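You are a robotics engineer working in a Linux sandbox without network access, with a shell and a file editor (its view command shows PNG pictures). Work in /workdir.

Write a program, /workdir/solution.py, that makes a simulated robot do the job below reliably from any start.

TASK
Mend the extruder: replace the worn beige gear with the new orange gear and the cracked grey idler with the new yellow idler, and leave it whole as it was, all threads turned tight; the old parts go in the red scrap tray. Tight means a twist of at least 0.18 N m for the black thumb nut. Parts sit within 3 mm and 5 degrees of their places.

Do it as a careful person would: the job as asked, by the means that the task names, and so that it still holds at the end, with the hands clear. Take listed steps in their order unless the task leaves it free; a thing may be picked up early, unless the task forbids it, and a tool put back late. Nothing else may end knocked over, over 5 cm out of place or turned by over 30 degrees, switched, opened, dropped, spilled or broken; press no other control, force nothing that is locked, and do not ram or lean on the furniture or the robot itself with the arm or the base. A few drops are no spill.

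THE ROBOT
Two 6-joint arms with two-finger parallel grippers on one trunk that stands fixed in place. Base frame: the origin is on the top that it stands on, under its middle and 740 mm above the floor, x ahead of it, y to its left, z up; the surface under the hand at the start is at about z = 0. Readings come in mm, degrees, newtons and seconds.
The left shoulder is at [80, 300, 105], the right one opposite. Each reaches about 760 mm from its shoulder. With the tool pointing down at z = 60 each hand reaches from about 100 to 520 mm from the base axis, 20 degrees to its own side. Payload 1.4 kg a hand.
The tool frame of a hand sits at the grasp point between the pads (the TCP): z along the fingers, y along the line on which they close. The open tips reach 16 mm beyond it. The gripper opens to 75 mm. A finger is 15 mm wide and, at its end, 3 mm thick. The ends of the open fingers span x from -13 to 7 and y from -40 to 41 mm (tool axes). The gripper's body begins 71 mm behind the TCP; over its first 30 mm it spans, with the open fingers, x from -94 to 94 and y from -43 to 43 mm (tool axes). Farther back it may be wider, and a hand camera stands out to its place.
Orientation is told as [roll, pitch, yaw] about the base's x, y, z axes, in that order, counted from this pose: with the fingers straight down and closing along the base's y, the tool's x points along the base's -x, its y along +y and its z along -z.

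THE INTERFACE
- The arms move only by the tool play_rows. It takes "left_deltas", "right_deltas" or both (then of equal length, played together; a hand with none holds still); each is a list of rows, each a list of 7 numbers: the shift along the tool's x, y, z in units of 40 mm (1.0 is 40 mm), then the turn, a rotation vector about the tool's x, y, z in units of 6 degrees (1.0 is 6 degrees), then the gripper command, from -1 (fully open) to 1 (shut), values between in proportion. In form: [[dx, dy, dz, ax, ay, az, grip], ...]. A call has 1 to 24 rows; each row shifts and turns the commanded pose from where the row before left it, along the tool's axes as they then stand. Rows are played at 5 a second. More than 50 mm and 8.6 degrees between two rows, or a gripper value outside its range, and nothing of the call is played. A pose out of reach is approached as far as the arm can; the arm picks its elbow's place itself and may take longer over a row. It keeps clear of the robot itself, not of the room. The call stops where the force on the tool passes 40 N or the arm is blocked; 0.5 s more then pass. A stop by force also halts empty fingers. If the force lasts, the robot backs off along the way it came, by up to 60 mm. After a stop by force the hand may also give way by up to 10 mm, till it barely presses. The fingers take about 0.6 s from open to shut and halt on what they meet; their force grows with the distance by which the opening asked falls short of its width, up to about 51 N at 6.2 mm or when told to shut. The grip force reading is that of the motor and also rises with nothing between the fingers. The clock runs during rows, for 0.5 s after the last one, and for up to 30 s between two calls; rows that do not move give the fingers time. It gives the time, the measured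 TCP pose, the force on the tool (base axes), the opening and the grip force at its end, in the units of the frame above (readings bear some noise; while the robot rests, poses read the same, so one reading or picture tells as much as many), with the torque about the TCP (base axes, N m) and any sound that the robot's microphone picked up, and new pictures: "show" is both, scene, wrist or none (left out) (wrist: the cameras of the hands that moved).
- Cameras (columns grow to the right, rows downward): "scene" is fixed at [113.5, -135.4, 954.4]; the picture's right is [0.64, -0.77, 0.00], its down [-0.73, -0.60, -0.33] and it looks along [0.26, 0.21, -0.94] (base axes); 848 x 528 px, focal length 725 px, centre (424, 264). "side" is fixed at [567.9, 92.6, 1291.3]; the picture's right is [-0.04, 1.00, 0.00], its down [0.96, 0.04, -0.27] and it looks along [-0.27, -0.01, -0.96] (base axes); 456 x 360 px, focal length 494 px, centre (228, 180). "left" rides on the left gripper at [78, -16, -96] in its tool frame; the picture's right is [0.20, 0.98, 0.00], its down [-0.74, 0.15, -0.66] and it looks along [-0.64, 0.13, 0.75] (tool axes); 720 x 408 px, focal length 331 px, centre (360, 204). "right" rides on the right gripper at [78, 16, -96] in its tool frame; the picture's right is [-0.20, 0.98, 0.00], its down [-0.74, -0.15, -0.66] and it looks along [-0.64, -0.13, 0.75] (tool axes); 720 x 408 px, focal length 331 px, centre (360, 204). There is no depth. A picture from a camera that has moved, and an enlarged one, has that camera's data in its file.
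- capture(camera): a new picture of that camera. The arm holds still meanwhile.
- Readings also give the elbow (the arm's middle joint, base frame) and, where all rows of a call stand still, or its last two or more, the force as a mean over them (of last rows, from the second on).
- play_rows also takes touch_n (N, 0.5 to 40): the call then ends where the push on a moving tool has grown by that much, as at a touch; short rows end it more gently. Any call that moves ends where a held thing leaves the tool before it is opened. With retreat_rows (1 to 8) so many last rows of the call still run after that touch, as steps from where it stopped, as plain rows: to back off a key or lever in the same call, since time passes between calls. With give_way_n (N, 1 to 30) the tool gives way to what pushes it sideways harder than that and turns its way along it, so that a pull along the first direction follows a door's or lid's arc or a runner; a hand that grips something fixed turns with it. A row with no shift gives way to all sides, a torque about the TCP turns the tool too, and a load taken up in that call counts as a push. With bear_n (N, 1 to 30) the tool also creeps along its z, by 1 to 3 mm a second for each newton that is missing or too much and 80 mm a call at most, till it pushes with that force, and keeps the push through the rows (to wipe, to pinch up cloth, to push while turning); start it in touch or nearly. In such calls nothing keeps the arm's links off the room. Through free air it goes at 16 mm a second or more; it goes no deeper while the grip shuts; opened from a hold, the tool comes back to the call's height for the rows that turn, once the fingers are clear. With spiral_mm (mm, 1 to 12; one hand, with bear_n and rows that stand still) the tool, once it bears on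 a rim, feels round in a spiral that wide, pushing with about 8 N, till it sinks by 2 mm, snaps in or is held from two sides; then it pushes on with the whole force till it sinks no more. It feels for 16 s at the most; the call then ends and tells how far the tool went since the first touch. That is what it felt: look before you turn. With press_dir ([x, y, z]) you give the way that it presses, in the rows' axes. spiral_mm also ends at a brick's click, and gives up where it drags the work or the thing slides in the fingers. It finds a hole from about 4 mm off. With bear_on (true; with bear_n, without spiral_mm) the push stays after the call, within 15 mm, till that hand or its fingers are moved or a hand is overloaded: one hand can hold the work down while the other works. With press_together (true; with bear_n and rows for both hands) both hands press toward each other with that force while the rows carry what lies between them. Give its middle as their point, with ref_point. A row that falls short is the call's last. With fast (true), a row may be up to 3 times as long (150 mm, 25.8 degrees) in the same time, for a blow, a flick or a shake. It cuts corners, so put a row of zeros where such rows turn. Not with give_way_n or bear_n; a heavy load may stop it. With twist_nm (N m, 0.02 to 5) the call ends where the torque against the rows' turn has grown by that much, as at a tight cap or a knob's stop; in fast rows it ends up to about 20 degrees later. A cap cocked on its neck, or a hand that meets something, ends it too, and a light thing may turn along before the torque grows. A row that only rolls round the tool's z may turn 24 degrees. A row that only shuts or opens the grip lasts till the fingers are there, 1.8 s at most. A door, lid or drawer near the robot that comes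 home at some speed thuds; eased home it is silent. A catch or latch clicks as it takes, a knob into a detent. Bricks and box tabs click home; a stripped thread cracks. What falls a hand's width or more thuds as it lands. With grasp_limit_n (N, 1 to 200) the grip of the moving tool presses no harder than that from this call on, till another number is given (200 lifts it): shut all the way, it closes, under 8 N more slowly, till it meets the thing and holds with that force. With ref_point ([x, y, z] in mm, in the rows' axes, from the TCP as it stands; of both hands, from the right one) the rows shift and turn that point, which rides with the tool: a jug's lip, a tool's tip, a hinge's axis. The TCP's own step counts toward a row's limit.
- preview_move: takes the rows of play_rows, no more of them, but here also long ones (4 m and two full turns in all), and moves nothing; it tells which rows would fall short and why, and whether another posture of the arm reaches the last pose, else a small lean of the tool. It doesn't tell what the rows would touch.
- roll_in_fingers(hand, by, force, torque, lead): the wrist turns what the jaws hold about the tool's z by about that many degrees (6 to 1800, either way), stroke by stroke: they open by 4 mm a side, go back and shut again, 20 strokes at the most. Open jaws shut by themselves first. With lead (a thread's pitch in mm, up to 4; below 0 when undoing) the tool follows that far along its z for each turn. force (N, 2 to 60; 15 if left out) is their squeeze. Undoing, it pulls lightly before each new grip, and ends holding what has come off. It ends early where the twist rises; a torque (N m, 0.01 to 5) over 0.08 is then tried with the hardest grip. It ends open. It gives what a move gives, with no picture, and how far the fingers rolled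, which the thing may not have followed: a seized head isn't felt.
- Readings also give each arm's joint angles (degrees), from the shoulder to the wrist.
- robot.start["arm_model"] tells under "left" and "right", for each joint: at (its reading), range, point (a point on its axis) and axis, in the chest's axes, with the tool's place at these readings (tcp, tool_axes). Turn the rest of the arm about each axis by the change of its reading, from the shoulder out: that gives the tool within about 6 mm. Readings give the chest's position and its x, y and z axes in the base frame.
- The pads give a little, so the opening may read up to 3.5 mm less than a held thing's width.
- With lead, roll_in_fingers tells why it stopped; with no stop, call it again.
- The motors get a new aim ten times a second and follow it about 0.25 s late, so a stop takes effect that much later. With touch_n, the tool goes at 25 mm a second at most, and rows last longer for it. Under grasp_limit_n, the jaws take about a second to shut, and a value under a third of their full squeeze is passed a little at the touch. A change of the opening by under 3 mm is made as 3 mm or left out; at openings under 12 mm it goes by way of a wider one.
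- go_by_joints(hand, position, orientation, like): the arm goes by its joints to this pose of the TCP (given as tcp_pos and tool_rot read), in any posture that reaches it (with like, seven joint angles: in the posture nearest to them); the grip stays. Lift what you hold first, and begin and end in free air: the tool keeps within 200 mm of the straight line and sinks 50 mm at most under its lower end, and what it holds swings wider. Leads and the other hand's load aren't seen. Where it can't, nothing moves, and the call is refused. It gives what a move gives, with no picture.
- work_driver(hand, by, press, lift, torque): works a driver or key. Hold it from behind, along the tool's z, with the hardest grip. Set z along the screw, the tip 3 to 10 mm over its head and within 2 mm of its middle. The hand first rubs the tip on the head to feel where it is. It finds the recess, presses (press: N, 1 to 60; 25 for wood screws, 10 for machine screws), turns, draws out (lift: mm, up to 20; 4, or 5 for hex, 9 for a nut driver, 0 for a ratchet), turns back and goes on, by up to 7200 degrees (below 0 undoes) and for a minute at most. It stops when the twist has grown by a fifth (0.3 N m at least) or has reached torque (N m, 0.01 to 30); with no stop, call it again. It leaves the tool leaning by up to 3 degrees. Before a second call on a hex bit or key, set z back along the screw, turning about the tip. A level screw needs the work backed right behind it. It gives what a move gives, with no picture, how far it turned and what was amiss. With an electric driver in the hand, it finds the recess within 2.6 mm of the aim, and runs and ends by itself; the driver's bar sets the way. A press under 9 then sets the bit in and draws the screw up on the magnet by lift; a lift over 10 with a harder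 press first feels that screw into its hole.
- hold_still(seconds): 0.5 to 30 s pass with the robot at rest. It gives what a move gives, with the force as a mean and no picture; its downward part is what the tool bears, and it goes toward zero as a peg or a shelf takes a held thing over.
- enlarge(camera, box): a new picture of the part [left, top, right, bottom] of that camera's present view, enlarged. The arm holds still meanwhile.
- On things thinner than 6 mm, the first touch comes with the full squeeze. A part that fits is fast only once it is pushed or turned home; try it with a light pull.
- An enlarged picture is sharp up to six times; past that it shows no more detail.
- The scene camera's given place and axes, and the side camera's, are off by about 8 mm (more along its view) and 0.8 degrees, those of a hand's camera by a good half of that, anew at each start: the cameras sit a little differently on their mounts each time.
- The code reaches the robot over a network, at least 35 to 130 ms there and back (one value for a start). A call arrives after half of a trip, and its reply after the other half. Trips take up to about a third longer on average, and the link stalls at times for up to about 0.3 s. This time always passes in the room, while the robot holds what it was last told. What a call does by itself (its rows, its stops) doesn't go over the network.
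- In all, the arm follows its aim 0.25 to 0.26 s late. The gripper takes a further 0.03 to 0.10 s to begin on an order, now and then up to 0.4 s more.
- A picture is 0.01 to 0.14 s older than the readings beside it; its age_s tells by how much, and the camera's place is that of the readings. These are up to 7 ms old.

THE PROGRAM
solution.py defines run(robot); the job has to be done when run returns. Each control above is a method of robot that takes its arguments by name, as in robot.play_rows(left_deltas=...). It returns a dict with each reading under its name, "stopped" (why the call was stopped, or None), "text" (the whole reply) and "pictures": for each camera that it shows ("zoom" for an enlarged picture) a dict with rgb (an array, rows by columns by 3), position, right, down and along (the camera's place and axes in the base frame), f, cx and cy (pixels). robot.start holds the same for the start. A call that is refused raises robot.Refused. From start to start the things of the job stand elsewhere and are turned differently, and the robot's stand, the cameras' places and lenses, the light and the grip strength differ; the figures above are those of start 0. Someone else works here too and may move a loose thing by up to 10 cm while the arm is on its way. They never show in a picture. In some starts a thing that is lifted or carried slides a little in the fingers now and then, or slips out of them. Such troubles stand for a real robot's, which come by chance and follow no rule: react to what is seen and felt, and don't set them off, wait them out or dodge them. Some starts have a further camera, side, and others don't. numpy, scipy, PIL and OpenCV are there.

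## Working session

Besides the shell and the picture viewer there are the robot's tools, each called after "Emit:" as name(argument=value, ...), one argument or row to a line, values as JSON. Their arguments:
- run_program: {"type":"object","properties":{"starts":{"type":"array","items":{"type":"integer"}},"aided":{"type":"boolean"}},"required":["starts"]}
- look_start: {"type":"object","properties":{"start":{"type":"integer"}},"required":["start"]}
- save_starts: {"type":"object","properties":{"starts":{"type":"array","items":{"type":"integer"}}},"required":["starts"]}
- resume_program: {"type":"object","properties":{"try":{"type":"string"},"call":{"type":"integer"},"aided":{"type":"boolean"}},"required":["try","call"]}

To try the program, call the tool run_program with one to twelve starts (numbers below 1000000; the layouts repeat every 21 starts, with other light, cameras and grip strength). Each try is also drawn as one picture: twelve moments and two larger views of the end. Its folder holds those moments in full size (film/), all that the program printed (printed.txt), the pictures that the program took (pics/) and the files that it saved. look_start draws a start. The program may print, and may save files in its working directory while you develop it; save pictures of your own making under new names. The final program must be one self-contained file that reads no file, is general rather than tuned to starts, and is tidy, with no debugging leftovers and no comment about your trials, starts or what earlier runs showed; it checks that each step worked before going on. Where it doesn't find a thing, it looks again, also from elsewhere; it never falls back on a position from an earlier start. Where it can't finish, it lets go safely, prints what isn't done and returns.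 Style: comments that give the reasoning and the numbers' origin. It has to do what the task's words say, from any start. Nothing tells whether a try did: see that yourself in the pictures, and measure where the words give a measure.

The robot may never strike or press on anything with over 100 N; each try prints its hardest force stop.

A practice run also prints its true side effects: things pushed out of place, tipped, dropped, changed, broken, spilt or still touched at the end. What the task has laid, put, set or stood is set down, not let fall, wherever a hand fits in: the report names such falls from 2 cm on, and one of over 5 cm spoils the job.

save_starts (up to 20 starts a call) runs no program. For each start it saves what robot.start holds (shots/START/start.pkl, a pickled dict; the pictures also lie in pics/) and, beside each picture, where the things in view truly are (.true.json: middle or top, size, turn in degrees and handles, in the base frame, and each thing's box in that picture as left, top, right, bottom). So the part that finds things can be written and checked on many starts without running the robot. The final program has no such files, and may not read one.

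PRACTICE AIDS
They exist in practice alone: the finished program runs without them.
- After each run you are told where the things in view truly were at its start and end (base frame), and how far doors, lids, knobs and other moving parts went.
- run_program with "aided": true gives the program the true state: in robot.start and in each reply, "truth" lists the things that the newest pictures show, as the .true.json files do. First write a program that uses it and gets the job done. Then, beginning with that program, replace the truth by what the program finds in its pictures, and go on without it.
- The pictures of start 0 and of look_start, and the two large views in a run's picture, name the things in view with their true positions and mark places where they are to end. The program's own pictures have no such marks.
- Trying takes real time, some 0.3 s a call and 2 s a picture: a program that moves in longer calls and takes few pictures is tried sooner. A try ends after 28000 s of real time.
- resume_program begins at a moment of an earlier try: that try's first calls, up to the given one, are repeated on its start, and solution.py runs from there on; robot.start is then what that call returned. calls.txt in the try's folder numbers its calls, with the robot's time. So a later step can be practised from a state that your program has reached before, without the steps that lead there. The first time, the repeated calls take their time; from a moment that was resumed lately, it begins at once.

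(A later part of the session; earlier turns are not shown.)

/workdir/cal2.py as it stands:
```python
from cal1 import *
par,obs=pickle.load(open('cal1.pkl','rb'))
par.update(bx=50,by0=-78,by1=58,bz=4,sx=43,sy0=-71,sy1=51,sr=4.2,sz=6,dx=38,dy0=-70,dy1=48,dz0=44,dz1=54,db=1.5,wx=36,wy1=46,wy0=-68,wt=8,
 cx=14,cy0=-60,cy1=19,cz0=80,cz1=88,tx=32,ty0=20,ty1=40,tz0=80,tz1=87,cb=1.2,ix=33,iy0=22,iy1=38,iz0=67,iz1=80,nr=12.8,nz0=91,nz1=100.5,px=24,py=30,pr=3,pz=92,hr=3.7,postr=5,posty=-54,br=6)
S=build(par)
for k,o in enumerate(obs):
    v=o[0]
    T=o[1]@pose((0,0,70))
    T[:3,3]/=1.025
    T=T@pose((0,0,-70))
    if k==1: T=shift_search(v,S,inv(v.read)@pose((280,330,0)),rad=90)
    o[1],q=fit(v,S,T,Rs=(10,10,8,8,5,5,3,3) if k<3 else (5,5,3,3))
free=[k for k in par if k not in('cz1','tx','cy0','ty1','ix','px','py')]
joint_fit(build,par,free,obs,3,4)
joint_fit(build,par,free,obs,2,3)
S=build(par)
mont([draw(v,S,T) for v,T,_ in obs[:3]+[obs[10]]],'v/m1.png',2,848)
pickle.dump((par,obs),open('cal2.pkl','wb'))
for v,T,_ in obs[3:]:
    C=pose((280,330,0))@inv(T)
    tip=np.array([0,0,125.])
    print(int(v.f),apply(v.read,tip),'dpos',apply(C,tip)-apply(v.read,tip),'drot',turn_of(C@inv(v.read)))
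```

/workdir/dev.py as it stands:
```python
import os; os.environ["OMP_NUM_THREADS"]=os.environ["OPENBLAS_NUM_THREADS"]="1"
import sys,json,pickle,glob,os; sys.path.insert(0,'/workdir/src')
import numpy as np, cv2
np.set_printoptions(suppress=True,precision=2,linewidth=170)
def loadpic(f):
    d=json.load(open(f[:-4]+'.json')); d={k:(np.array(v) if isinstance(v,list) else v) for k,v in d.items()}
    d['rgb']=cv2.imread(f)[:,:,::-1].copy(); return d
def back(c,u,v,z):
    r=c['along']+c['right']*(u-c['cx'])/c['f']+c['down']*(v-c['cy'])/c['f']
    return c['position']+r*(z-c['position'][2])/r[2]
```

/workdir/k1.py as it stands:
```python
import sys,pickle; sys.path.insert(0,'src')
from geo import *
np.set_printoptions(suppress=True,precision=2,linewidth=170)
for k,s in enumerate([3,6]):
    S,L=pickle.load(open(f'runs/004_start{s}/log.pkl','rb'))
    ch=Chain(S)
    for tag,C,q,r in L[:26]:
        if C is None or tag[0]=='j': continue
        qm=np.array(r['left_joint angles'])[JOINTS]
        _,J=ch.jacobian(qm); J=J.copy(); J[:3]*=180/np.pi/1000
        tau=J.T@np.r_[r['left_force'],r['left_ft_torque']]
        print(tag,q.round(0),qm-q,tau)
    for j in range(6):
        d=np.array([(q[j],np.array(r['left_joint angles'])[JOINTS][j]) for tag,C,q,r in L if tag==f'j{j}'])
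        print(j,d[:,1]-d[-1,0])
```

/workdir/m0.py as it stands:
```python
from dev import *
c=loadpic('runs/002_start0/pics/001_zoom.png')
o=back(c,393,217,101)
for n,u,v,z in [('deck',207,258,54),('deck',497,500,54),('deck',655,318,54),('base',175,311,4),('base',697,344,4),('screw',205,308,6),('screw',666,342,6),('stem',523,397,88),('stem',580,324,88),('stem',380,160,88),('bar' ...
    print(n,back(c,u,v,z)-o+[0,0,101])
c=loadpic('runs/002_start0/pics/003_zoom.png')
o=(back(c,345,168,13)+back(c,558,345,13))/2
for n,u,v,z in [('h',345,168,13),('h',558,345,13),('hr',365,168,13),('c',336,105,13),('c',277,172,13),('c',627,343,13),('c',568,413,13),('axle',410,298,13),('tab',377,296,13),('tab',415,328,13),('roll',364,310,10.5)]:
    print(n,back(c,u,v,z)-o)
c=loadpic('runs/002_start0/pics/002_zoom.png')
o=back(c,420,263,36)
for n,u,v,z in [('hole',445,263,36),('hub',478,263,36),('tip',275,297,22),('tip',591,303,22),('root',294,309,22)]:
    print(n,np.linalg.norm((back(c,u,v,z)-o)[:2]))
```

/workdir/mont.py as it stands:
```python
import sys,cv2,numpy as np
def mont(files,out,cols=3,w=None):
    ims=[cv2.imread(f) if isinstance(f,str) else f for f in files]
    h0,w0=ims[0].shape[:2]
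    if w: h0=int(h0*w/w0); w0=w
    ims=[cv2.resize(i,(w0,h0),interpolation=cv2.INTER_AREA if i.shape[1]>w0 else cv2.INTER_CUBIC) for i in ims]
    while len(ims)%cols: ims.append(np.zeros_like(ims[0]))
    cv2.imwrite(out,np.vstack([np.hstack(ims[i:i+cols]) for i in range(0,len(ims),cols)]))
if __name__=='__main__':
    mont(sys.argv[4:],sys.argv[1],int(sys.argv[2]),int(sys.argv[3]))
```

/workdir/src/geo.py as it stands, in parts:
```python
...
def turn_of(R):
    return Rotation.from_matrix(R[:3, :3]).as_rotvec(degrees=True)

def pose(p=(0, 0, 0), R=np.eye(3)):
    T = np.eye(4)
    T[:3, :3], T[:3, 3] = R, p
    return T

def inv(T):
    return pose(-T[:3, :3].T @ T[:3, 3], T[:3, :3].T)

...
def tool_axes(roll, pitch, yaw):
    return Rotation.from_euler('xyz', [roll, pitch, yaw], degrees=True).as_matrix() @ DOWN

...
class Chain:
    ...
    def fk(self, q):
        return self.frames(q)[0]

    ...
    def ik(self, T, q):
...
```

View /workdir/start0/pics/000_scene.png

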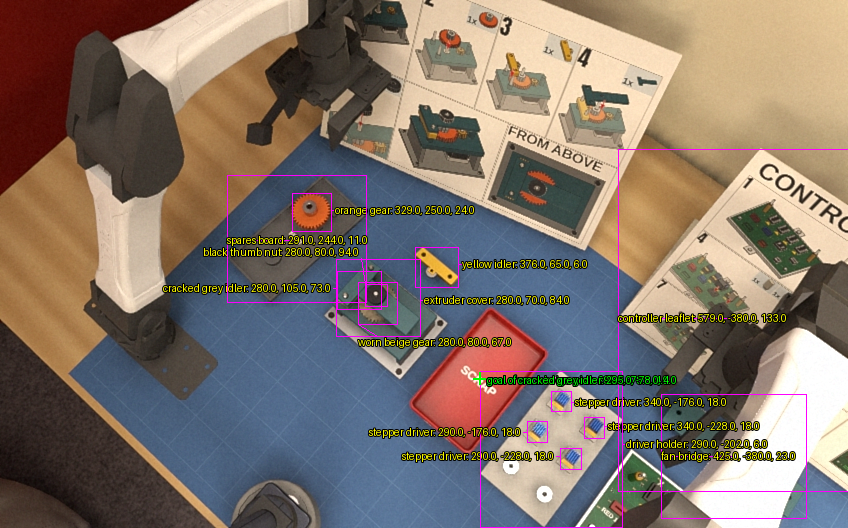

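```bash
cd /workdir && rm -f cal1.pkl && ls runs/002_start0/pics runs/004_start3/pics runs/006_start7/pics && python3 mont.py v/m1.png 2 848 runs/002_start0/pics/00[1-4]_zoom.png && cat shots/0/pics/*scene.true.json | head -c 3500; cat tab.py
```

```text
runs/002_start0/pics:
000_left.json
000_left.png
000_right.json
000_right.png
000_scene.json
000_scene.png
000_side.json
000_side.png
001_zoom.json
001_zoom.png
002_zoom.json
002_zoom.png
003_zoom.json
003_zoom.png
004_zoom.json
004_zoom.png
005_zoom.json
005_zoom.png

runs/004_start3/pics:
000_left.json
000_left.png
000_right.json
000_right.png
000_scene.json
000_scene.png
000_side.json
000_side.png
004_left.json
004_left.png
005_zoom.json
005_zoom.png
006_left.json
006_left.png
008_zoom.json
008_zoom.png
009_left.json
009_left.png
010_zoom.json
010_zoom.png
011_left.json
011_left.png
013_zoom.json
013_zoom.png
014_left.json
014_left.png
015_zoom.json
015_zoom.png
016_left.json
016_left.png
017_zoom.json
017_zoom.png
018_left.json
018_left.png
019_zoom.json
019_zoom.png
020_left.json
020_left.png
022_zoom.json
022_zoom.png
023_left.json
023_left.png
024_zoom.json
024_zoom.png
025_left.json
025_left.png
026_zoom.json
026_zoom.png
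027_left.json
027_left.png
029_zoom.json
029_zoom.png
030_left.json
030_left.png
031_zoom.json
031_zoom.png
134_left.json
134_left.png
135_zoom.json
135_zoom.png
136_left.json
136_left.png
138_zoom.json
138_zoom.png
139_left.json
139_left.png
140_zoom.json
140_zoom.png
141_left.json
141_left.png
142_zoom.json
142_zoom.png
143_left.json
143_left.png
145_zoom.json
145_zoom.png

runs/006_start7/pics:
000_left.json
000_left.png
000_right.json
000_right.png
000_scene.json
000_scene.png
000_side.json
000_side.png
004_left.json
004_left.png
005_left.json
005_left.png
007_left.json
007_left.png
008_left.json
008_left.png
009_left.json
009_left.png
011_left.json
011_left.png
{"time_s": 0.0, "things": [{"name": "orange gear", "centre": [329.0, 250.0, 24.0], "size": [54.0, 54.0, 24.0], "yaw": 66.0, "tilt": 0, "foot_top_z": [12.0, 36.0], "box": [292, 193, 331, 231]}, {"name": "yellow idler", "centre": [376.0, 65.0, 6.0], "size": [26.0, 66.0, 13.0], "yaw": 178.0, "tilt": 0, "foot_top_z": [0.0, 13.0], "box": [415, 247, 458, 287]}, {"name": "extruder cover", "centre": [280.0, 70.0, 84.0], "size": [100.0, 64.0, 8.0], "yaw": -90.0, "tilt": 0, "foot_top_z": [80.0, 88.0], "box": [336, 259, 420, 336]}, {"name": "black thumb nut", "centre": [280.0, 80.0, 94.0], "size": [26.0, 26.0, 13.0], "yaw": -90.0, "tilt": 0, "foot_top_z": [88.0, 101.0], "box": [365, 284, 387, 306]}, {"name": "worn beige gear", "centre": [280.0, 80.0, 67.0], "size": [54.0, 54.0, 24.0], "yaw": -90.0, "tilt": 0, "foot_top_z": [55.0, 79.0], "box": [358, 282, 397, 324]}, {"name": "cracked grey idler", "centre": [280.0, 105.0, 73.0], "size": [26.0, 66.0, 13.0], "yaw": -90.0, "tilt": 0, "foot_top_z": [67.0, 80.0], "box": [337, 271, 381, 309]}, {"name": "red scrap tray", "top": [295.0, -78.0, 4.0], "size": [90.0, 160.0], "yaw":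 -90.0}, {"name": "stepper driver", "centre": [340.0, -228.0, 18.0], "size": [15.0, 20.0, 23.0], "yaw": -90.0, "tilt": 0, "foot_top_z": [6.0, 29.0], "box": [584, 417, 604, 438]}, {"name": "fan bridge", "centre": [425.0, -380.0, 23.0], "size": [184.0, 44.0, 21.0], "yaw": -90.0, "tilt": 0, "foot_top_z": [12.0, 33.0], "box": [661, 394, 806, 518]}, {"name": "bridge rest", "centre": [425.0, -380.0, 6.0], "size": [150.0, 50.0, 12.0], "yaw": -90.0, "tilt": 0, "foot_top_z": [0.0, 12.0]}, {"name": "stepper driver", "centre": [290.0, -228.0, 18.0], "size": [15.0, 20.0, 23.0], "yaw": -90.0, "tilt": 0, "foot_top_z": [6.0, 29.0], "box": [560, 448, 581, 469]}, {"name": "spares board", "centre": [291.0, 244.0, 11.0], "size": [90.0, 180.0, 22.0], "yaw": -95.0, "tilt": 0, "foot_top_z": [0.0, 22.0], "box": [227, 175, 366, 302]}, {"name": "stepper driver", "centre": [340.0, -176.0, 18.0], "size": [15.0, 20.0, 23.0], "yaw": -90.0, "tilt": 0, "foot_top_z": [6.0, 29.0], "box": [551, 391, 571, 411]}, {"name": "driver holder", "centre": [290.0, -202.0, 6.0], "size": [100.0, 170.0, 12.0], "yaw": -90.0, "tilt": 0, "foot_top_z": [0.0, 12.0], "box": [480, 371, 622, 527]}, {"name": "stepper driver", "centre": [290.0, -176.0, 18.0], "size": [15.0, 20.0, 23.0], "yaw": -90.0, "tilt": 0, "foot_top_z": [6.0, 29.0], "box": [527, 421, 547, 442]}, {"name": "controller leaflet", "centre": [579.0, -380.0, 133.0], "size": [420.0, 193.0, 265.0], "yaw": -90.0, "tilt": 0, "foot_top_z": [0.0, 265.0], "box": [618, 149, 848, 491]}]}import json,pickle,glob,sys
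for s in range(20):
    t=json.load(open(f'shots/{s}/pics/000_scene.true.json'))['things']
    d=pickle.load(open(f'shots/{s}/start.pkl','rb'))
    sc=d['pictures']['scene']
    print(s,list(d['pictures']),sc['position'],sc['along'],sc['f'],d['left_tcp_pos'],d['right_tcp_pos'])
    o=[]
    for th in t:
        if any(k in th['name'] for k in ['orange gear','yellow idler','thumb nut','scrap','spares']):
            print('   ',th['name'],th.get('centre',th.get('top')),th['yaw'],th.get('tilt'), 'box' in th,end=' | ')
        else: o.append(th['name'])
    print('\n    ',sorted(set(o)))
d=pickle.load(open(f'shots/0/start.pkl','rb'))
for k,v in d.items():
    if k!='pictures': print(k,v)
```

View /workdir/v/m1.png

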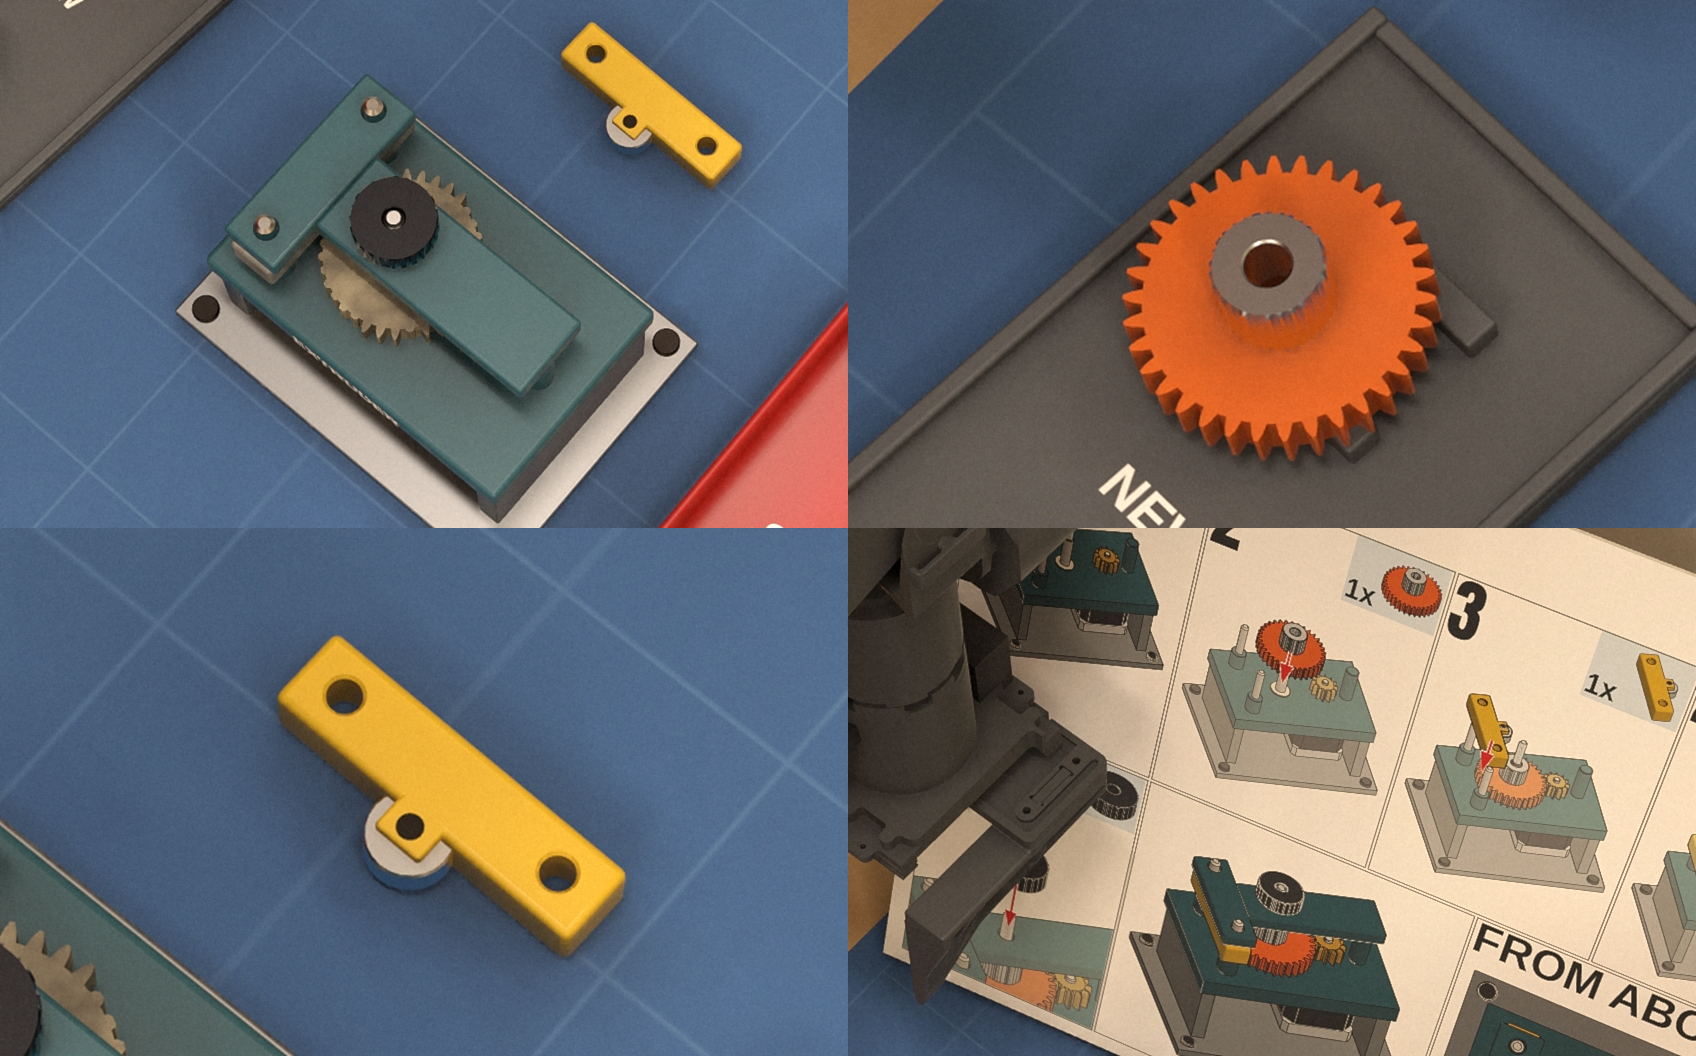

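```bash
cd /workdir && mkdir -p old && mv src/exp1.py src/exp2.py k0.py k1.py m0.py cal1.py cal2.py old/ && rm -f cal2.pkl && cp src/track.py old/track0.py && cat > old/exp3.py <<'EOF'
import pickle
np.set_printoptions(suppress=True,precision=2,linewidth=170)
def run(robot):
    ch=Chain(robot.start)
    st={'q':ch.ik(pose(robot.start['left_tcp_pos'],tool_axes(*robot.start['left_tool_rot'])),ch.at),'g':-1}
    log=[]
    def meas(r): return ch.ik(pose(r['left_tcp_pos'],tool_axes(*r['left_tool_rot'])),st['q'])
    def play(qs,tag,show=None,still=2):
        rows=[];C=ch.fk(st['q'])
        for q in qs:
            N=ch.fk(q);d=inv(C)@N;rows.append(list(d[:3,3]/40)+list(turn_of(d)/6)+[st['g']]);C=N
        rows+=[[0]*6+[st['g']]]*still
        st['q']=np.array(qs[-1],float)
        kw={'show':show} if show else {}
        r=robot.play_rows(left_deltas=rows,**kw)
        if 'reach' in r['text'] or r['stopped']: print(tag,r['stopped'],[l for l in r['text'].split('\n') if 'reach' in l])
        if show: log.append((tag,meas(r),r))
        return r
    def joint(q,tag,show=None):
        q=np.array(q,float);q0=st['q'];k=max(1,int(np.ceil(abs(q-q0).max()/5)))
        return play([q0+(q-q0)*(i+1)/k for i in range(k)],tag,show)
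    joint([0,0,85,84,90,0],'up')
    joint([0,-20,100,85,105,-60],'s')
    st['g']=1
    for a in np.linspace(-75,75,6):
        joint([a,-20,100,85,105,-60],'survey','wrist')
    joint([0,-20,100,85,105,-60],'s')
    pickle.dump((robot.start,log),open('log.pkl','wb'))
EOF
cat src/geo.py old/exp3.py > solution.py
```

```text
(no output)
```

Emit:
run_program(
  starts=[0,1,2,3,4,5,6,7,8,9],
  aided=true,
)

```text
start 0: the program ran to its end; ended at 25 s after 9 calls; force stops 0; side effects: none; picture: runs/007_start0/film.png
truly, at the start (base frame, mm): orange gear middle [329.0, 250.0, 24.0], turned 66.0 degrees; yellow idler middle [376.0, 65.0, 6.0], turned 178.0 degrees; extruder cover middle [280.0, 70.0, 84.0], turned -90.0 degrees; black thumb nut middle [280.0, 80.0, 94.0], turned -90.0 degrees; worn beige gear middle [280.0, 80.0, 67.0], turned -90.0 degrees; cracked grey idler middle [280.0, 105.0, 73.0], turned -90.0 degrees; red scrap tray top [295.0, -78.0, 4.0], turned -90.0 degrees; stepper driver middle [340.0, -228.0, 18.0], turned -90.0 degrees; fan bridge middle [425.0, -380.0, 23.0], turned -90.0 degrees; bridge rest middle [425.0, -380.0, 6.0], turned -90.0 degrees; stepper driver middle [290.0, -228.0, 18.0], turned -90.0 degrees; spares board middle [291.0, 244.0, 11.0], turned -95.0 degrees; stepper driver middle [340.0, -176.0, 18.0], turned -90.0 degrees; driver holder middle [290.0, -202.0, 6.0], turned -90.0 degrees; stepper driver middle [290.0, -176.0, 18.0], turned -90.0 degrees; controller leaflet middle [579.0, -380.0, 133.0], turned -90.0 degrees
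truly, at the end (base frame, mm): orange gear middle [329.0, 250.0, 24.0], turned 66.0 degrees; yellow idler middle [376.0, 65.0, 6.0], turned 178.0 degrees; extruder cover middle [280.0, 70.0, 84.0], turned -90.0 degrees; black thumb nut middle [280.0, 80.0, 94.0], turned -90.0 degrees; worn beige gear middle [280.0, 80.0, 67.0], turned -90.0 degrees; cracked grey idler middle [280.0, 105.0, 73.0], turned -90.0 degrees; red scrap tray top [295.0, -78.0, 4.0], turned -90.0 degrees; stepper driver middle [340.0, -228.0, 18.0], turned -90.0 degrees; fan bridge middle [425.0, -380.0, 23.0], turned -90.0 degrees; bridge rest middle [425.0, -380.0, 6.0], turned -90.0 degrees; stepper driver middle [290.0, -228.0, 18.0], turned -90.0 degrees; stepper driver middle [340.0, -176.0, 18.0], turned -90.0 degrees; driver holder middle [290.0, -202.0, 6.0], turned -90.0 degrees; stepper driver middle [290.0, -176.0, 18.0], turned -90.0 degrees; controller leaflet middle [579.0, -380.0, 133.0], turned -90.0 degrees; steel thumb nut middle [235.0, -228.0, 13.0], turned -90.0 degrees

start 1: the program ran to its end; ended at 25 s after 9 calls; force stops 0; side effects: none; picture: runs/007_start1/film.png
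truly, at the start (base frame, mm): orange gear middle [411.0, 230.0, 19.0], turned 24.0 degrees; yellow idler middle [378.0, 127.0, 6.0], turned 62.0 degrees; extruder cover middle [280.0, 120.0, 84.0], turned -90.0 degrees; black thumb nut middle [280.0, 130.0, 94.0], turned -90.0 degrees; worn beige gear middle [280.0, 130.0, 67.0], turned -90.0 degrees; cracked grey idler middle [280.0, 155.0, 73.0], turned -90.0 degrees; red scrap tray top [295.0, -28.0, 4.0], turned -90.0 degrees; fan bridge middle [425.0, -330.0, 23.0], turned -90.0 degrees; bridge rest middle [425.0, -330.0, 6.0], turned -90.0 degrees; spares board middle [312.0, 252.0, 11.0], turned -91.0 degrees; stepper driver middle [340.0, -178.0, 18.0], turned -90.0 degrees; controller leaflet middle [579.0, -330.0, 133.0], turned -90.0 degrees; stepper driver middle [290.0, -178.0, 18.0], turned -90.0 degrees; stepper driver middle [340.0, -126.0, 18.0], turned -90.0 degrees; driver holder middle [290.0, -152.0, 6.0], turned -90.0 degrees; stepper driver middle [290.0, -126.0, 18.0], turned -90.0 degrees
truly, at the end (base frame, mm): orange gear middle [411.0, 230.0, 19.0], turned 24.0 degrees; yellow idler middle [378.0, 127.0, 6.0], turned 62.0 degrees; extruder cover middle [280.0, 120.0, 84.0], turned -90.0 degrees; black thumb nut middle [280.0, 130.0, 94.0], turned -90.0 degrees; worn beige gear middle [280.0, 130.0, 67.0], turned -90.0 degrees; cracked grey idler middle [280.0, 155.0, 73.0], turned -90.0 degrees; red scrap tray top [295.0, -28.0, 4.0], turned -90.0 degrees; fan bridge middle [425.0, -330.0, 23.0], turned -90.0 degrees; bridge rest middle [425.0, -330.0, 6.0], turned -90.0 degrees; stepper driver middle [340.0, -178.0, 18.0], turned -90.0 degrees; controller leaflet middle [579.0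, -330.0, 133.0], turned -90.0 degrees; stepper driver middle [290.0, -178.0, 18.0], turned -90.0 degrees; stepper driver middle [340.0, -126.0, 18.0], turned -90.0 degrees; driver holder middle [290.0, -152.0, 6.0], turned -90.0 degrees; stepper driver middle [290.0, -126.0, 18.0], turned -90.0 degrees; steel thumb nut middle [235.0, -178.0, 13.0], turned -90.0 degrees
truly, parts that move: motor pinion turns from 0 (shut) to 360 (open) degrees: 0 at the start, 0 to 0 on the way, 0 at the end

start 2: the program ran to its end; ended at 25 s after 9 calls; force stops 0; side effects: none; picture: runs/007_start2/film.png
truly, at the start (base frame, mm): orange gear middle [385.0, 367.0, 12.0], turned 142.0 degrees; yellow idler middle [167.0, 200.0, 6.0], turned 19.0 degrees; extruder cover middle [280.0, 120.0, 84.0], turned -90.0 degrees; black thumb nut middle [280.0, 130.0, 94.0], turned -90.0 degrees; worn beige gear middle [280.0, 130.0, 67.0], turned -90.0 degrees; cracked grey idler middle [280.0, 155.0, 73.0], turned -90.0 degrees; red scrap tray top [295.0, -28.0, 4.0], turned -90.0 degrees; fan bridge middle [425.0, -330.0, 23.0], turned -90.0 degrees; bridge rest middle [425.0, -330.0, 6.0], turned -90.0 degrees; spares board middle [295.0, 280.0, 11.0], turned -90.0 degrees; stepper driver middle [340.0, -178.0, 18.0], turned -90.0 degrees; controller leaflet middle [579.0, -330.0, 133.0], turned -90.0 degrees; stepper driver middle [290.0, -178.0, 18.0], turned -90.0 degrees; stepper driver middle [340.0, -126.0, 18.0], turned -90.0 degrees; driver holder middle [290.0, -152.0, 6.0], turned -90.0 degrees; stepper driver middle [290.0, -126.0, 18.0], turned -90.0 degrees
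truly, at the end (base frame, mm): orange gear middle [385.0, 367.0, 12.0], turned 142.0 degrees; yellow idler middle [167.0, 200.0, 6.0], turned 19.0 degrees; extruder cover middle [280.0, 120.0, 84.0], turned -90.0 degrees; black thumb nut middle [280.0, 130.0, 94.0], turned -90.0 degrees; worn beige gear middle [280.0, 130.0, 67.0], turned -90.0 degrees; cracked grey idler middle [280.0, 155.0, 73.0], turned -90.0 degrees; red scrap tray top [295.0, -28.0, 4.0], turned -90.0 degrees; fan bridge middle [425.0, -330.0, 23.0], turned -90.0 degrees; bridge rest middle [425.0, -330.0, 6.0], turned -90.0 degrees; stepper driver middle [340.0, -178.0, 18.0], turned -90.0 degrees; controller leaflet middle [579.0, -330.0, 133.0], turned -90.0 degrees; stepper driver middle [290.0, -178.0, 18.0], turned -90.0 degrees; stepper driver middle [340.0, -126.0, 18.0], turned -90.0 degrees; driver holder middle [290.0, -152.0, 6.0], turned -90.0 degrees; stepper driver middle [290.0, -126.0, 18.0], turned -90.0 degrees; steel thumb nut middle [235.0, -178.0, 13.0], turned -90.0 degrees
truly, parts that move: motor pinion turns from 0 (shut) to 360 (open) degrees: 0 at the start, 0 to 0 on the way, 0 at the end

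start 3: the program ran to its end; ended at 24 s after 9 calls; force stops 0; side effects: none; picture: runs/007_start3/film.png
truly, at the start (base frame, mm): orange gear middle [164.0, 465.0, 12.0], turned 23.0 degrees; yellow idler middle [370.0, 591.0, 6.0], turned 160.0 degrees; extruder cover middle [280.0, 320.0, 84.0], turned -90.0 degrees; black thumb nut middle [280.0, 330.0, 94.0], turned -90.0 degrees; worn beige gear middle [280.0, 330.0, 67.0], turned -90.0 degrees; cracked grey idler middle [280.0, 355.0, 73.0], turned -90.0 degrees; red scrap tray top [295.0, 172.0, 4.0], turned -90.0 degrees; black terminal plug middle [354.0, -308.0, 18.0], turned -90.0 degrees; motor pinion middle [280.0, 295.0, 60.0], turned to 0.0 degrees (shut 0.0, open 360.0); green terminal plug middle [312.0, -282.0, 18.0], turned -90.0 degrees; orange terminal plug middle [312.0, -334.0, 18.0], turned -90.0 degrees; plug holder middle [290.0, -308.0, 8.0], turned -90.0 degrees; grey relay middle [268.0, -282.0, 23.0], turned -90.0 degrees; memory stick middle [268.0, -334.0, 28.0], turned -90.0 degrees; extruder leaflet middle [574.0, 381.0, 133.0], turned -76.0 degrees; red scrap tray middle [295.0, 172.0, 12.0], turned -90.0 degrees
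truly, at the end (base frame, mm): orange gear middle [164.0, 465.0, 12.0], turned 23.0 degrees; yellow idler middle [370.0, 591.0, 6.0], turned 160.0 degrees; extruder cover middle [280.0, 320.0, 84.0], turned -90.0 degrees; black thumb nut middle [280.0, 330.0, 94.0], turned -90.0 degrees; worn beige gear middle [280.0, 330.0, 67.0], turned -90.0 degrees; cracked grey idler middle [280.0, 355.0, 73.0], turned -90.0 degrees; red scrap tray top [295.0, 172.0, 4.0], turned -90.0 degrees; black terminal plug middle [354.0, -308.0, 18.0], turned -90.0 degrees; green terminal plug middle [312.0, -282.0, 18.0], turned -90.0 degrees; orange terminal plug middle [312.0, -334.0, 18.0], turned -90.0 degrees; plug holder middle [290.0, -308.0, 8.0], turned -90.0 degrees; grey relay middle [268.0, -282.0, 23.0], turned -90.0 degrees; memory stick middle [268.0, -334.0, 28.0], turned -90.0 degrees; fan bridge middle [425.0, -130.0, 23.0], turned -90.0 degrees; motor pinion middle [280.0, 295.0, 60.0], turned to 0.0 degrees (shut 0.0, open 360.0); red fuse middle [228.0, -282.0, 16.0], turned -90.0 degrees
truly, parts that move: motor pinion turns from 0 (shut) to 360 (open) degrees: 0 at the start, 0 to 0 on the way, 0 at the end

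start 4: the program ran to its end; ended at 25 s after 9 calls; force stops 0; side effects: none; picture: runs/007_start4/film.png
truly, at the start (base frame, mm): orange gear middle [363.0, 561.0, 16.0], turned 147.0 degrees; yellow idler middle [182.0, 473.0, 6.0], turned 32.0 degrees; extruder cover middle [280.0, 320.0, 84.0], turned -90.0 degrees; black thumb nut middle [280.0, 330.0, 94.0], turned -90.0 degrees; worn beige gear middle [280.0, 330.0, 67.0], turned -90.0 degrees; cracked grey idler middle [280.0, 355.0, 73.0], turned -90.0 degrees; red scrap tray top [295.0, 172.0, 4.0], turned -90.0 degrees; black terminal plug middle [354.0, -308.0, 18.0], turned -90.0 degrees; motor pinion middle [280.0, 295.0, 60.0], turned to 0.0 degrees (shut 0.0, open 360.0); green terminal plug middle [312.0, -282.0, 18.0], turned -90.0 degrees; orange terminal plug middle [312.0, -334.0, 18.0], turned -90.0 degrees; plug holder middle [290.0, -308.0, 8.0], turned -90.0 degrees; grey relay middle [268.0, -282.0, 23.0], turned -90.0 degrees; memory stick middle [268.0, -334.0, 28.0], turned -90.0 degrees; red scrap tray middle [295.0, 172.0, 12.0], turned -90.0 degrees; fan bridge middle [425.0, -130.0, 23.0], turned -90.0 degrees
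truly, at the end (base frame, mm): orange gear middle [363.0, 561.0, 16.0], turned 147.0 degrees; yellow idler middle [182.0, 473.0, 6.0], turned 32.0 degrees; extruder cover middle [280.0, 320.0, 84.0], turned -90.0 degrees; black thumb nut middle [280.0, 330.0, 94.0], turned -90.0 degrees; worn beige gear middle [280.0, 330.0, 67.0], turned -90.0 degrees; cracked grey idler middle [280.0, 355.0, 73.0], turned -90.0 degrees; red scrap tray top [295.0, 172.0, 4.0], turned -90.0 degrees; black terminal plug middle [354.0, -308.0, 18.0], turned -90.0 degrees; green terminal plug middle [312.0, -282.0, 18.0], turned -90.0 degrees; orange terminal plug middle [312.0, -334.0, 18.0], turned -90.0 degrees; plug holder middle [290.0, -308.0, 8.0], turned -90.0 degrees; grey relay middle [268.0, -282.0, 23.0], turned -90.0 degrees; memory stick middle [268.0, -334.0, 28.0], turned -90.0 degrees; motor pinion middle [280.0, 295.0, 60.0], turned to 0.0 degrees (shut 0.0, open 360.0); fan bridge middle [425.0, -130.0, 23.0], turned -90.0 degrees; red fuse middle [228.0, -282.0, 16.0], turned -90.0 degrees
truly, parts that move: motor pinion turns from 0 (shut) to 360 (open) degrees: 0 at the start, 0 to 0 on the way, 0 at the end

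start 5: the program ran to its end; ended at 25 s after 9 calls; force stops 0; side effects: none; picture: runs/007_start5/film.png
truly, at the start (base frame, mm): orange gear middle [237.0, 359.0, 21.0], turned 38.0 degrees; yellow idler middle [199.0, 130.0, 6.0], turned 175.0 degrees; extruder cover middle [280.0, 120.0, 84.0], turned -90.0 degrees; black thumb nut middle [280.0, 130.0, 94.0], turned -90.0 degrees; worn beige gear middle [280.0, 130.0, 67.0], turned -90.0 degrees; cracked grey idler middle [280.0, 155.0, 73.0], turned -90.0 degrees; red scrap tray top [295.0, -28.0, 4.0], turned -90.0 degrees; fan bridge middle [425.0, -330.0, 23.0], turned -90.0 degrees; bridge rest middle [425.0, -330.0, 6.0], turned -90.0 degrees; spares board middle [304.0, 317.0, 11.0], turned -102.0 degrees; stepper driver middle [340.0, -178.0, 18.0], turned -90.0 degrees; controller leaflet middle [579.0, -330.0, 133.0], turned -90.0 degrees; stepper driver middle [290.0, -178.0, 18.0], turned -90.0 degrees; stepper driver middle [340.0, -126.0, 18.0], turned -90.0 degrees; driver holder middle [290.0, -152.0, 6.0], turned -90.0 degrees; stepper driver middle [290.0, -126.0, 18.0], turned -90.0 degrees
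truly, at the end (base frame, mm): orange gear middle [237.0, 359.0, 21.0], turned 38.0 degrees; yellow idler middle [199.0, 130.0, 6.0], turned 175.0 degrees; extruder cover middle [280.0, 120.0, 84.0], turned -90.0 degrees; black thumb nut middle [280.0, 130.0, 94.0], turned -90.0 degrees; worn beige gear middle [280.0, 130.0, 67.0], turned -90.0 degrees; cracked grey idler middle [280.0, 155.0, 73.0], turned -90.0 degrees; red scrap tray top [295.0, -28.0, 4.0], turned -90.0 degrees; fan bridge middle [425.0, -330.0, 23.0], turned -90.0 degrees; bridge rest middle [425.0, -330.0, 6.0], turned -90.0 degrees; stepper driver middle [340.0, -178.0, 18.0], turned -90.0 degrees; controller leaflet middle [579.0, -330.0, 133.0], turned -90.0 degrees; stepper driver middle [290.0, -178.0, 18.0], turned -90.0 degrees; stepper driver middle [340.0, -126.0, 18.0], turned -90.0 degrees; driver holder middle [290.0, -152.0, 6.0], turned -90.0 degrees; stepper driver middle [290.0, -126.0, 18.0], turned -90.0 degrees; steel thumb nut middle [235.0, -178.0, 13.0], turned -90.0 degrees
truly, parts that move: motor pinion turns from 0 (shut) to 360 (open) degrees: 0 at the start, 0 to 0 on the way, 0 at the end

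start 6: the program ran to its end; ended at 24 s after 9 calls; force stops 0; side effects: none; picture: runs/007_start6/film.png
truly, at the start (base frame, mm): orange gear middle [181.0, 498.0, 19.0], turned -18.0 degrees; yellow idler middle [419.0, 384.0, 6.0], turned 80.0 degrees; extruder cover middle [280.0, 320.0, 84.0], turned -90.0 degrees; black thumb nut middle [280.0, 330.0, 94.0], turned -90.0 degrees; worn beige gear middle [280.0, 330.0, 67.0], turned -90.0 degrees; cracked grey idler middle [280.0, 355.0, 73.0], turned -90.0 degrees; red scrap tray top [295.0, 172.0, 4.0], turned -90.0 degrees; black terminal plug middle [354.0, -308.0, 18.0], turned -90.0 degrees; motor pinion middle [280.0, 295.0, 60.0], turned to 0.0 degrees (shut 0.0, open 360.0); green terminal plug middle [312.0, -282.0, 18.0], turned -90.0 degrees; orange terminal plug middle [312.0, -334.0, 18.0], turned -90.0 degrees; plug holder middle [290.0, -308.0, 8.0], turned -90.0 degrees; grey relay middle [268.0, -282.0, 23.0], turned -90.0 degrees; memory stick middle [268.0, -334.0, 28.0], turned -90.0 degrees; red scrap tray middle [295.0, 172.0, 12.0], turned -90.0 degrees; fan bridge middle [425.0, -130.0, 23.0], turned -90.0 degrees
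truly, at the end (base frame, mm): orange gear middle [181.0, 498.0, 19.0], turned -18.0 degrees; yellow idler middle [419.0, 384.0, 6.0], turned 80.0 degrees; extruder cover middle [280.0, 320.0, 84.0], turned -90.0 degrees; black thumb nut middle [280.0, 330.0, 94.0], turned -90.0 degrees; worn beige gear middle [280.0, 330.0, 67.0], turned -90.0 degrees; cracked grey idler middle [280.0, 355.0, 73.0], turned -90.0 degrees; red scrap tray top [295.0, 172.0, 4.0], turned -90.0 degrees; black terminal plug middle [354.0, -308.0, 18.0], turned -90.0 degrees; green terminal plug middle [312.0, -282.0, 18.0], turned -90.0 degrees; orange terminal plug middle [312.0, -334.0, 18.0], turned -90.0 degrees; plug holder middle [290.0, -308.0, 8.0], turned -90.0 degrees; grey relay middle [268.0, -282.0, 23.0], turned -90.0 degrees; memory stick middle [268.0, -334.0, 28.0], turned -90.0 degrees; motor pinion middle [280.0, 295.0, 60.0], turned to 0.0 degrees (shut 0.0, open 360.0); fan bridge middle [425.0, -130.0, 23.0], turned -90.0 degrees; red fuse middle [228.0, -282.0, 16.0], turned -90.0 degrees
truly, parts that move: motor pinion turns from 0 (shut) to 360 (open) degrees: 0 at the start, 0 to 0 on the way, 0 at the end

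start 7: the program ran to its end; ended at 24 s after 9 calls; force stops 0; side effects: none; picture: runs/007_start7/film.png
truly, at the start (base frame, mm): orange gear middle [280.0, 347.0, 18.0], turned 144.0 degrees; yellow idler middle [430.0, 313.0, 6.0], turned -9.0 degrees; extruder cover middle [280.0, 120.0, 84.0], turned -90.0 degrees; black thumb nut middle [280.0, 130.0, 94.0], turned -90.0 degrees; worn beige gear middle [280.0, 130.0, 67.0], turned -90.0 degrees; cracked grey idler middle [280.0, 155.0, 73.0], turned -90.0 degrees; red scrap tray top [295.0, -28.0, 4.0], turned -90.0 degrees; fan bridge middle [425.0, -330.0, 23.0], turned -90.0 degrees; bridge rest middle [425.0, -330.0, 6.0], turned -90.0 degrees; stepper driver middle [340.0, -178.0, 18.0], turned -90.0 degrees; spares board middle [263.0, 291.0, 11.0], turned -121.0 degrees; controller leaflet middle [579.0, -330.0, 133.0], turned -90.0 degrees; stepper driver middle [290.0, -178.0, 18.0], turned -90.0 degrees; stepper driver middle [340.0, -126.0, 18.0], turned -90.0 degrees; driver holder middle [290.0, -152.0, 6.0], turned -90.0 degrees; stepper driver middle [290.0, -126.0, 18.0], turned -90.0 degrees
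truly, at the end (base frame, mm): orange gear middle [280.0, 347.0, 18.0], turned 144.0 degrees; yellow idler middle [430.0, 313.0, 6.0], turned -9.0 degrees; extruder cover middle [280.0, 120.0, 84.0], turned -90.0 degrees; black thumb nut middle [280.0, 130.0, 94.0], turned -90.0 degrees; worn beige gear middle [280.0, 130.0, 67.0], turned -90.0 degrees; cracked grey idler middle [280.0, 155.0, 73.0], turned -90.0 degrees; red scrap tray top [295.0, -28.0, 4.0], turned -90.0 degrees; fan bridge middle [425.0, -330.0, 23.0], turned -90.0 degrees; bridge rest middle [425.0, -330.0, 6.0], turned -90.0 degrees; stepper driver middle [340.0, -178.0, 18.0], turned -90.0 degrees; controller leaflet middle [579.0, -330.0, 133.0], turned -90.0 degrees; stepper driver middle [290.0, -178.0, 18.0], turned -90.0 degrees; stepper driver middle [340.0, -126.0, 18.0], turned -90.0 degrees; driver holder middle [290.0, -152.0, 6.0], turned -90.0 degrees; stepper driver middle [290.0, -126.0, 18.0], turned -90.0 degrees; steel thumb nut middle [235.0, -178.0, 13.0], turned -90.0 degrees
truly, parts that move: motor pinion turns from 0 (shut) to 360 (open) degrees: 0 at the start, 0 to 0 on the way, 0 at the end

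start 8: the program ran to its end; ended at 25 s after 9 calls; force stops 0; side effects: none; picture: runs/007_start8/film.png
truly, at the start (base frame, mm): orange gear middle [252.0, 313.0, 17.0], turned 34.0 degrees; yellow idler middle [177.0, 200.0, 16.0], turned -65.0 degrees; extruder cover middle [230.0, 70.0, 84.0], turned -90.0 degrees; black thumb nut middle [230.0, 80.0, 94.0], turned -90.0 degrees; worn beige gear middle [230.0, 80.0, 67.0], turned -90.0 degrees; cracked grey idler middle [230.0, 105.0, 73.0], turned -90.0 degrees; red scrap tray top [245.0, -78.0, 4.0], turned -90.0 degrees; fan bridge middle [375.0, -380.0, 23.0], turned -90.0 degrees; bridge rest middle [375.0, -380.0, 6.0], turned -90.0 degrees; controller leaflet middle [529.0, -380.0, 133.0], turned -90.0 degrees; stepper driver middle [290.0, -228.0, 18.0], turned -90.0 degrees; stepper driver middle [290.0, -176.0, 18.0], turned -90.0 degrees; extruder leaflet middle [529.0, 145.0, 133.0], turned -86.0 degrees; stepper driver middle [240.0, -228.0, 18.0], turned -90.0 degrees; spares board middle [225.0, 236.0, 11.0], turned -78.0 degrees; driver holder middle [240.0, -202.0, 6.0], turned -90.0 degrees
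truly, at the end (base frame, mm): orange gear middle [252.0, 313.0, 17.0], turned 34.0 degrees; yellow idler middle [177.0, 200.0, 16.0], turned -65.0 degrees; extruder cover middle [230.0, 70.0, 84.0], turned -90.0 degrees; black thumb nut middle [230.0, 80.0, 94.0], turned -90.0 degrees; worn beige gear middle [230.0, 80.0, 67.0], turned -90.0 degrees; cracked grey idler middle [230.0, 105.0, 73.0], turned -90.0 degrees; red scrap tray top [245.0, -78.0, 4.0], turned -90.0 degrees; fan bridge middle [375.0, -380.0, 23.0], turned -90.0 degrees; bridge rest middle [375.0, -380.0, 6.0], turned -90.0 degrees; controller leaflet middle [529.0, -380.0, 133.0], turned -90.0 degrees; stepper driver middle [290.0, -228.0, 18.0], turned -90.0 degrees; stepper driver middle [290.0, -176.0, 18.0], turned -90.0 degrees; stepper driver middle [240.0, -228.0, 18.0], turned -90.0 degrees; driver holder middle [240.0, -202.0, 6.0], turned -90.0 degrees; stepper driver middle [240.0, -176.0, 18.0], turned -90.0 degrees; steel thumb nut middle [185.0, -228.0, 13.0], turned -90.0 degrees
truly, parts that move: motor pinion turns from 0 (shut) to 360 (open) degrees: 0 at the start, 0 to 0 on the way, 0 at the end

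start 9: the program ran to its end; ended at 25 s after 9 calls; force stops 0; side effects: none; picture: runs/007_start9/film.png
truly, at the start (base frame, mm): orange gear middle [323.0, 378.0, 12.0], turned 75.0 degrees; yellow idler middle [128.0, 164.0, 6.0], turned -61.0 degrees; extruder cover middle [280.0, 120.0, 84.0], turned -90.0 degrees; black thumb nut middle [280.0, 130.0, 94.0], turned -90.0 degrees; worn beige gear middle [280.0, 130.0, 67.0], turned -90.0 degrees; cracked grey idler middle [280.0, 155.0, 73.0], turned -90.0 degrees; red scrap tray top [295.0, -28.0, 4.0], turned -90.0 degrees; fan bridge middle [425.0, -330.0, 23.0], turned -90.0 degrees; bridge rest middle [425.0, -330.0, 6.0], turned -90.0 degrees; spares board middle [295.0, 280.0, 11.0], turned -90.0 degrees; stepper driver middle [340.0, -178.0, 18.0], turned -90.0 degrees; controller leaflet middle [579.0, -330.0, 133.0], turned -90.0 degrees; stepper driver middle [290.0, -178.0, 18.0], turned -90.0 degrees; extruder leaflet middle [592.0, 246.0, 133.0], turned -97.0 degrees; stepper driver middle [340.0, -126.0, 18.0], turned -90.0 degrees; driver holder middle [290.0, -152.0, 6.0], turned -90.0 degrees
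truly, at the end (base frame, mm): orange gear middle [323.0, 378.0, 12.0], turned 75.0 degrees; yellow idler middle [128.0, 164.0, 6.0], turned -61.0 degrees; extruder cover middle [280.0, 120.0, 84.0], turned -90.0 degrees; black thumb nut middle [280.0, 130.0, 94.0], turned -90.0 degrees; worn beige gear middle [280.0, 130.0, 67.0], turned -90.0 degrees; cracked grey idler middle [280.0, 155.0, 73.0], turned -90.0 degrees; red scrap tray top [295.0, -28.0, 4.0], turned -90.0 degrees; fan bridge middle [425.0, -330.0, 23.0], turned -90.0 degrees; bridge rest middle [425.0, -330.0, 6.0], turned -90.0 degrees; stepper driver middle [340.0, -178.0, 18.0], turned -90.0 degrees; controller leaflet middle [579.0, -330.0, 133.0], turned -90.0 degrees; stepper driver middle [290.0, -178.0, 18.0], turned -90.0 degrees; stepper driver middle [340.0, -126.0, 18.0], turned -90.0 degrees; driver holder middle [290.0, -152.0, 6.0], turned -90.0 degrees; stepper driver middle [290.0, -126.0, 18.0], turned -90.0 degrees; steel thumb nut middle [235.0, -178.0, 13.0], turned -90.0 degrees
truly, parts that move: motor pinion turns from 0 (shut) to 360 (open) degrees: 0 at the start, 0 to 0 on the way, 0 at the end
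```

```bash
cd /workdir && cat > s0.py <<'EOF'
from dev import *
from mont import mont
ims=[]
for s in (0,4,8):
    st,L=pickle.load(open(f'runs/007_start{s}/log.pkl','rb'))
    ims+=[r['pictures']['left']['rgb'][:,:,::-1].copy() for t,q,r in L]
mont(ims,'v/m1.png',3,640)
print(L[0][2].keys()); print(L[0][2]['text'][:1500]); print(L[0][2]['truth'] if 'truth' in L[0][2] else None)
EOF
python3 s0.py | cut -c1-900
```

```text
dict_keys(['stopped', 'text', 'time', 'left_tcp_pos', 'left_tool_rot', 'left_force', 'left_mean force', 'left_ft_torque', 'left_gripper_width', 'left_grasp_force', 'left_joint angles', 'left_elbow', 'right_tcp_pos', 'right_tool_rot', 'right_force', 'right_mean force', 'right_ft_torque', 'right_gripper_width', 'right_grasp_force', 'right_joint angles', 'right_elbow', "left joints allow a turn about the tool's z of", 'chest position', 'chest axes', 'truth', 'pictures'])
time: 9.6
left_tcp_pos: [36.5, 515.3, 232.9]
left_tool_rot: [20.4, 4.5, 17.2]
left_force: [0.7, -1.5, -0.9]
left_mean force: [0.99, 0.16, -0.24]
left_ft_torque: [0.05, -0.06, -0.03]
left_gripper_width: 0.0
left_grasp_force: 35.0
left_joint angles: [-75.0, -19.3, 0.0, 99.2, 84.8, 104.4, -60.6]
left_elbow: [43.0, 235.2, 353.9]
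right_tcp_pos: [397.9, -293.8, 123.7]
right_tool_rot: [0.6, 0.7, -0.3]
right_force: [-1.1, -0.2, 0.5]
right_mean force: [0.02, -0.09, 0.04]
right_ft_torque: [0.01, -0.02, -0.01]
right_gripper_width: 75.2
right_grasp_force: 0.2
right_joint angles: [0.6, 25.5, 0.0, 73.7, 81.5, 89.4, 0.9]
right_elbow: [194.0, -298.9, 342.9]
left joints allow a turn about the tool's z of: [50.0, -200.0]
chest position: [-0.2, -0.1, 105.0]
chest axes: [[1.0, 0.0, 0.0], [0.0, 1.0, 0.0], [0.0, 0.0, 1.0]]
[{'name': 'orange gear', 'centre': [252.0, 313.0, 17.0], 'size': [54.0, 54.0, 24.0], 'yaw': 34.0, 'tilt': 11, 'foot_top_z': [-2.0, 35.0]}, {'name': 'yellow idler', 'centre': [177.0, 200.0, 16.0], 'size': [26.0, 66.0, 13.0], 'yaw': -65.0, 'tilt': 27, 'foot_top_z': [4.0, 28.0]}, {'name': 'extruder cover', 'centre': [230.0, 70.0, 84.0], 'size': [100.0, 64.0, 8.0], 'yaw': -90.0, 'tilt': 0, 'foot_top_z': [80.0, 88.0]}, {'name': 'black thumb nut', 'centre': [230.0, 80.0, 94.0], 'size': [26.0, 26.0, 13.0], 'yaw': -90.0, 'tilt': 0, 'foot_top_z': [88.0, 101.0]}, {'name': 'worn beige gear', 'centre': [230.0, 80.0, 67.0], 'size': [54.0, 54.0, 24.0], 'yaw': -90.0, 'tilt': 0, 'foot_top_z': [55.0, 79.0]}, {'name': 'cracked grey idler', 'centre': [230.0, 105.0, 73.0], 'size': [26.0, 66.0, 13.0], 'yaw': -90.0, 'tilt': 0, 'foot_top_z': [67.0, 80.0]}, {'name': 'red scrap tray', 'top': [245.0, -78.0, 4.0],
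```

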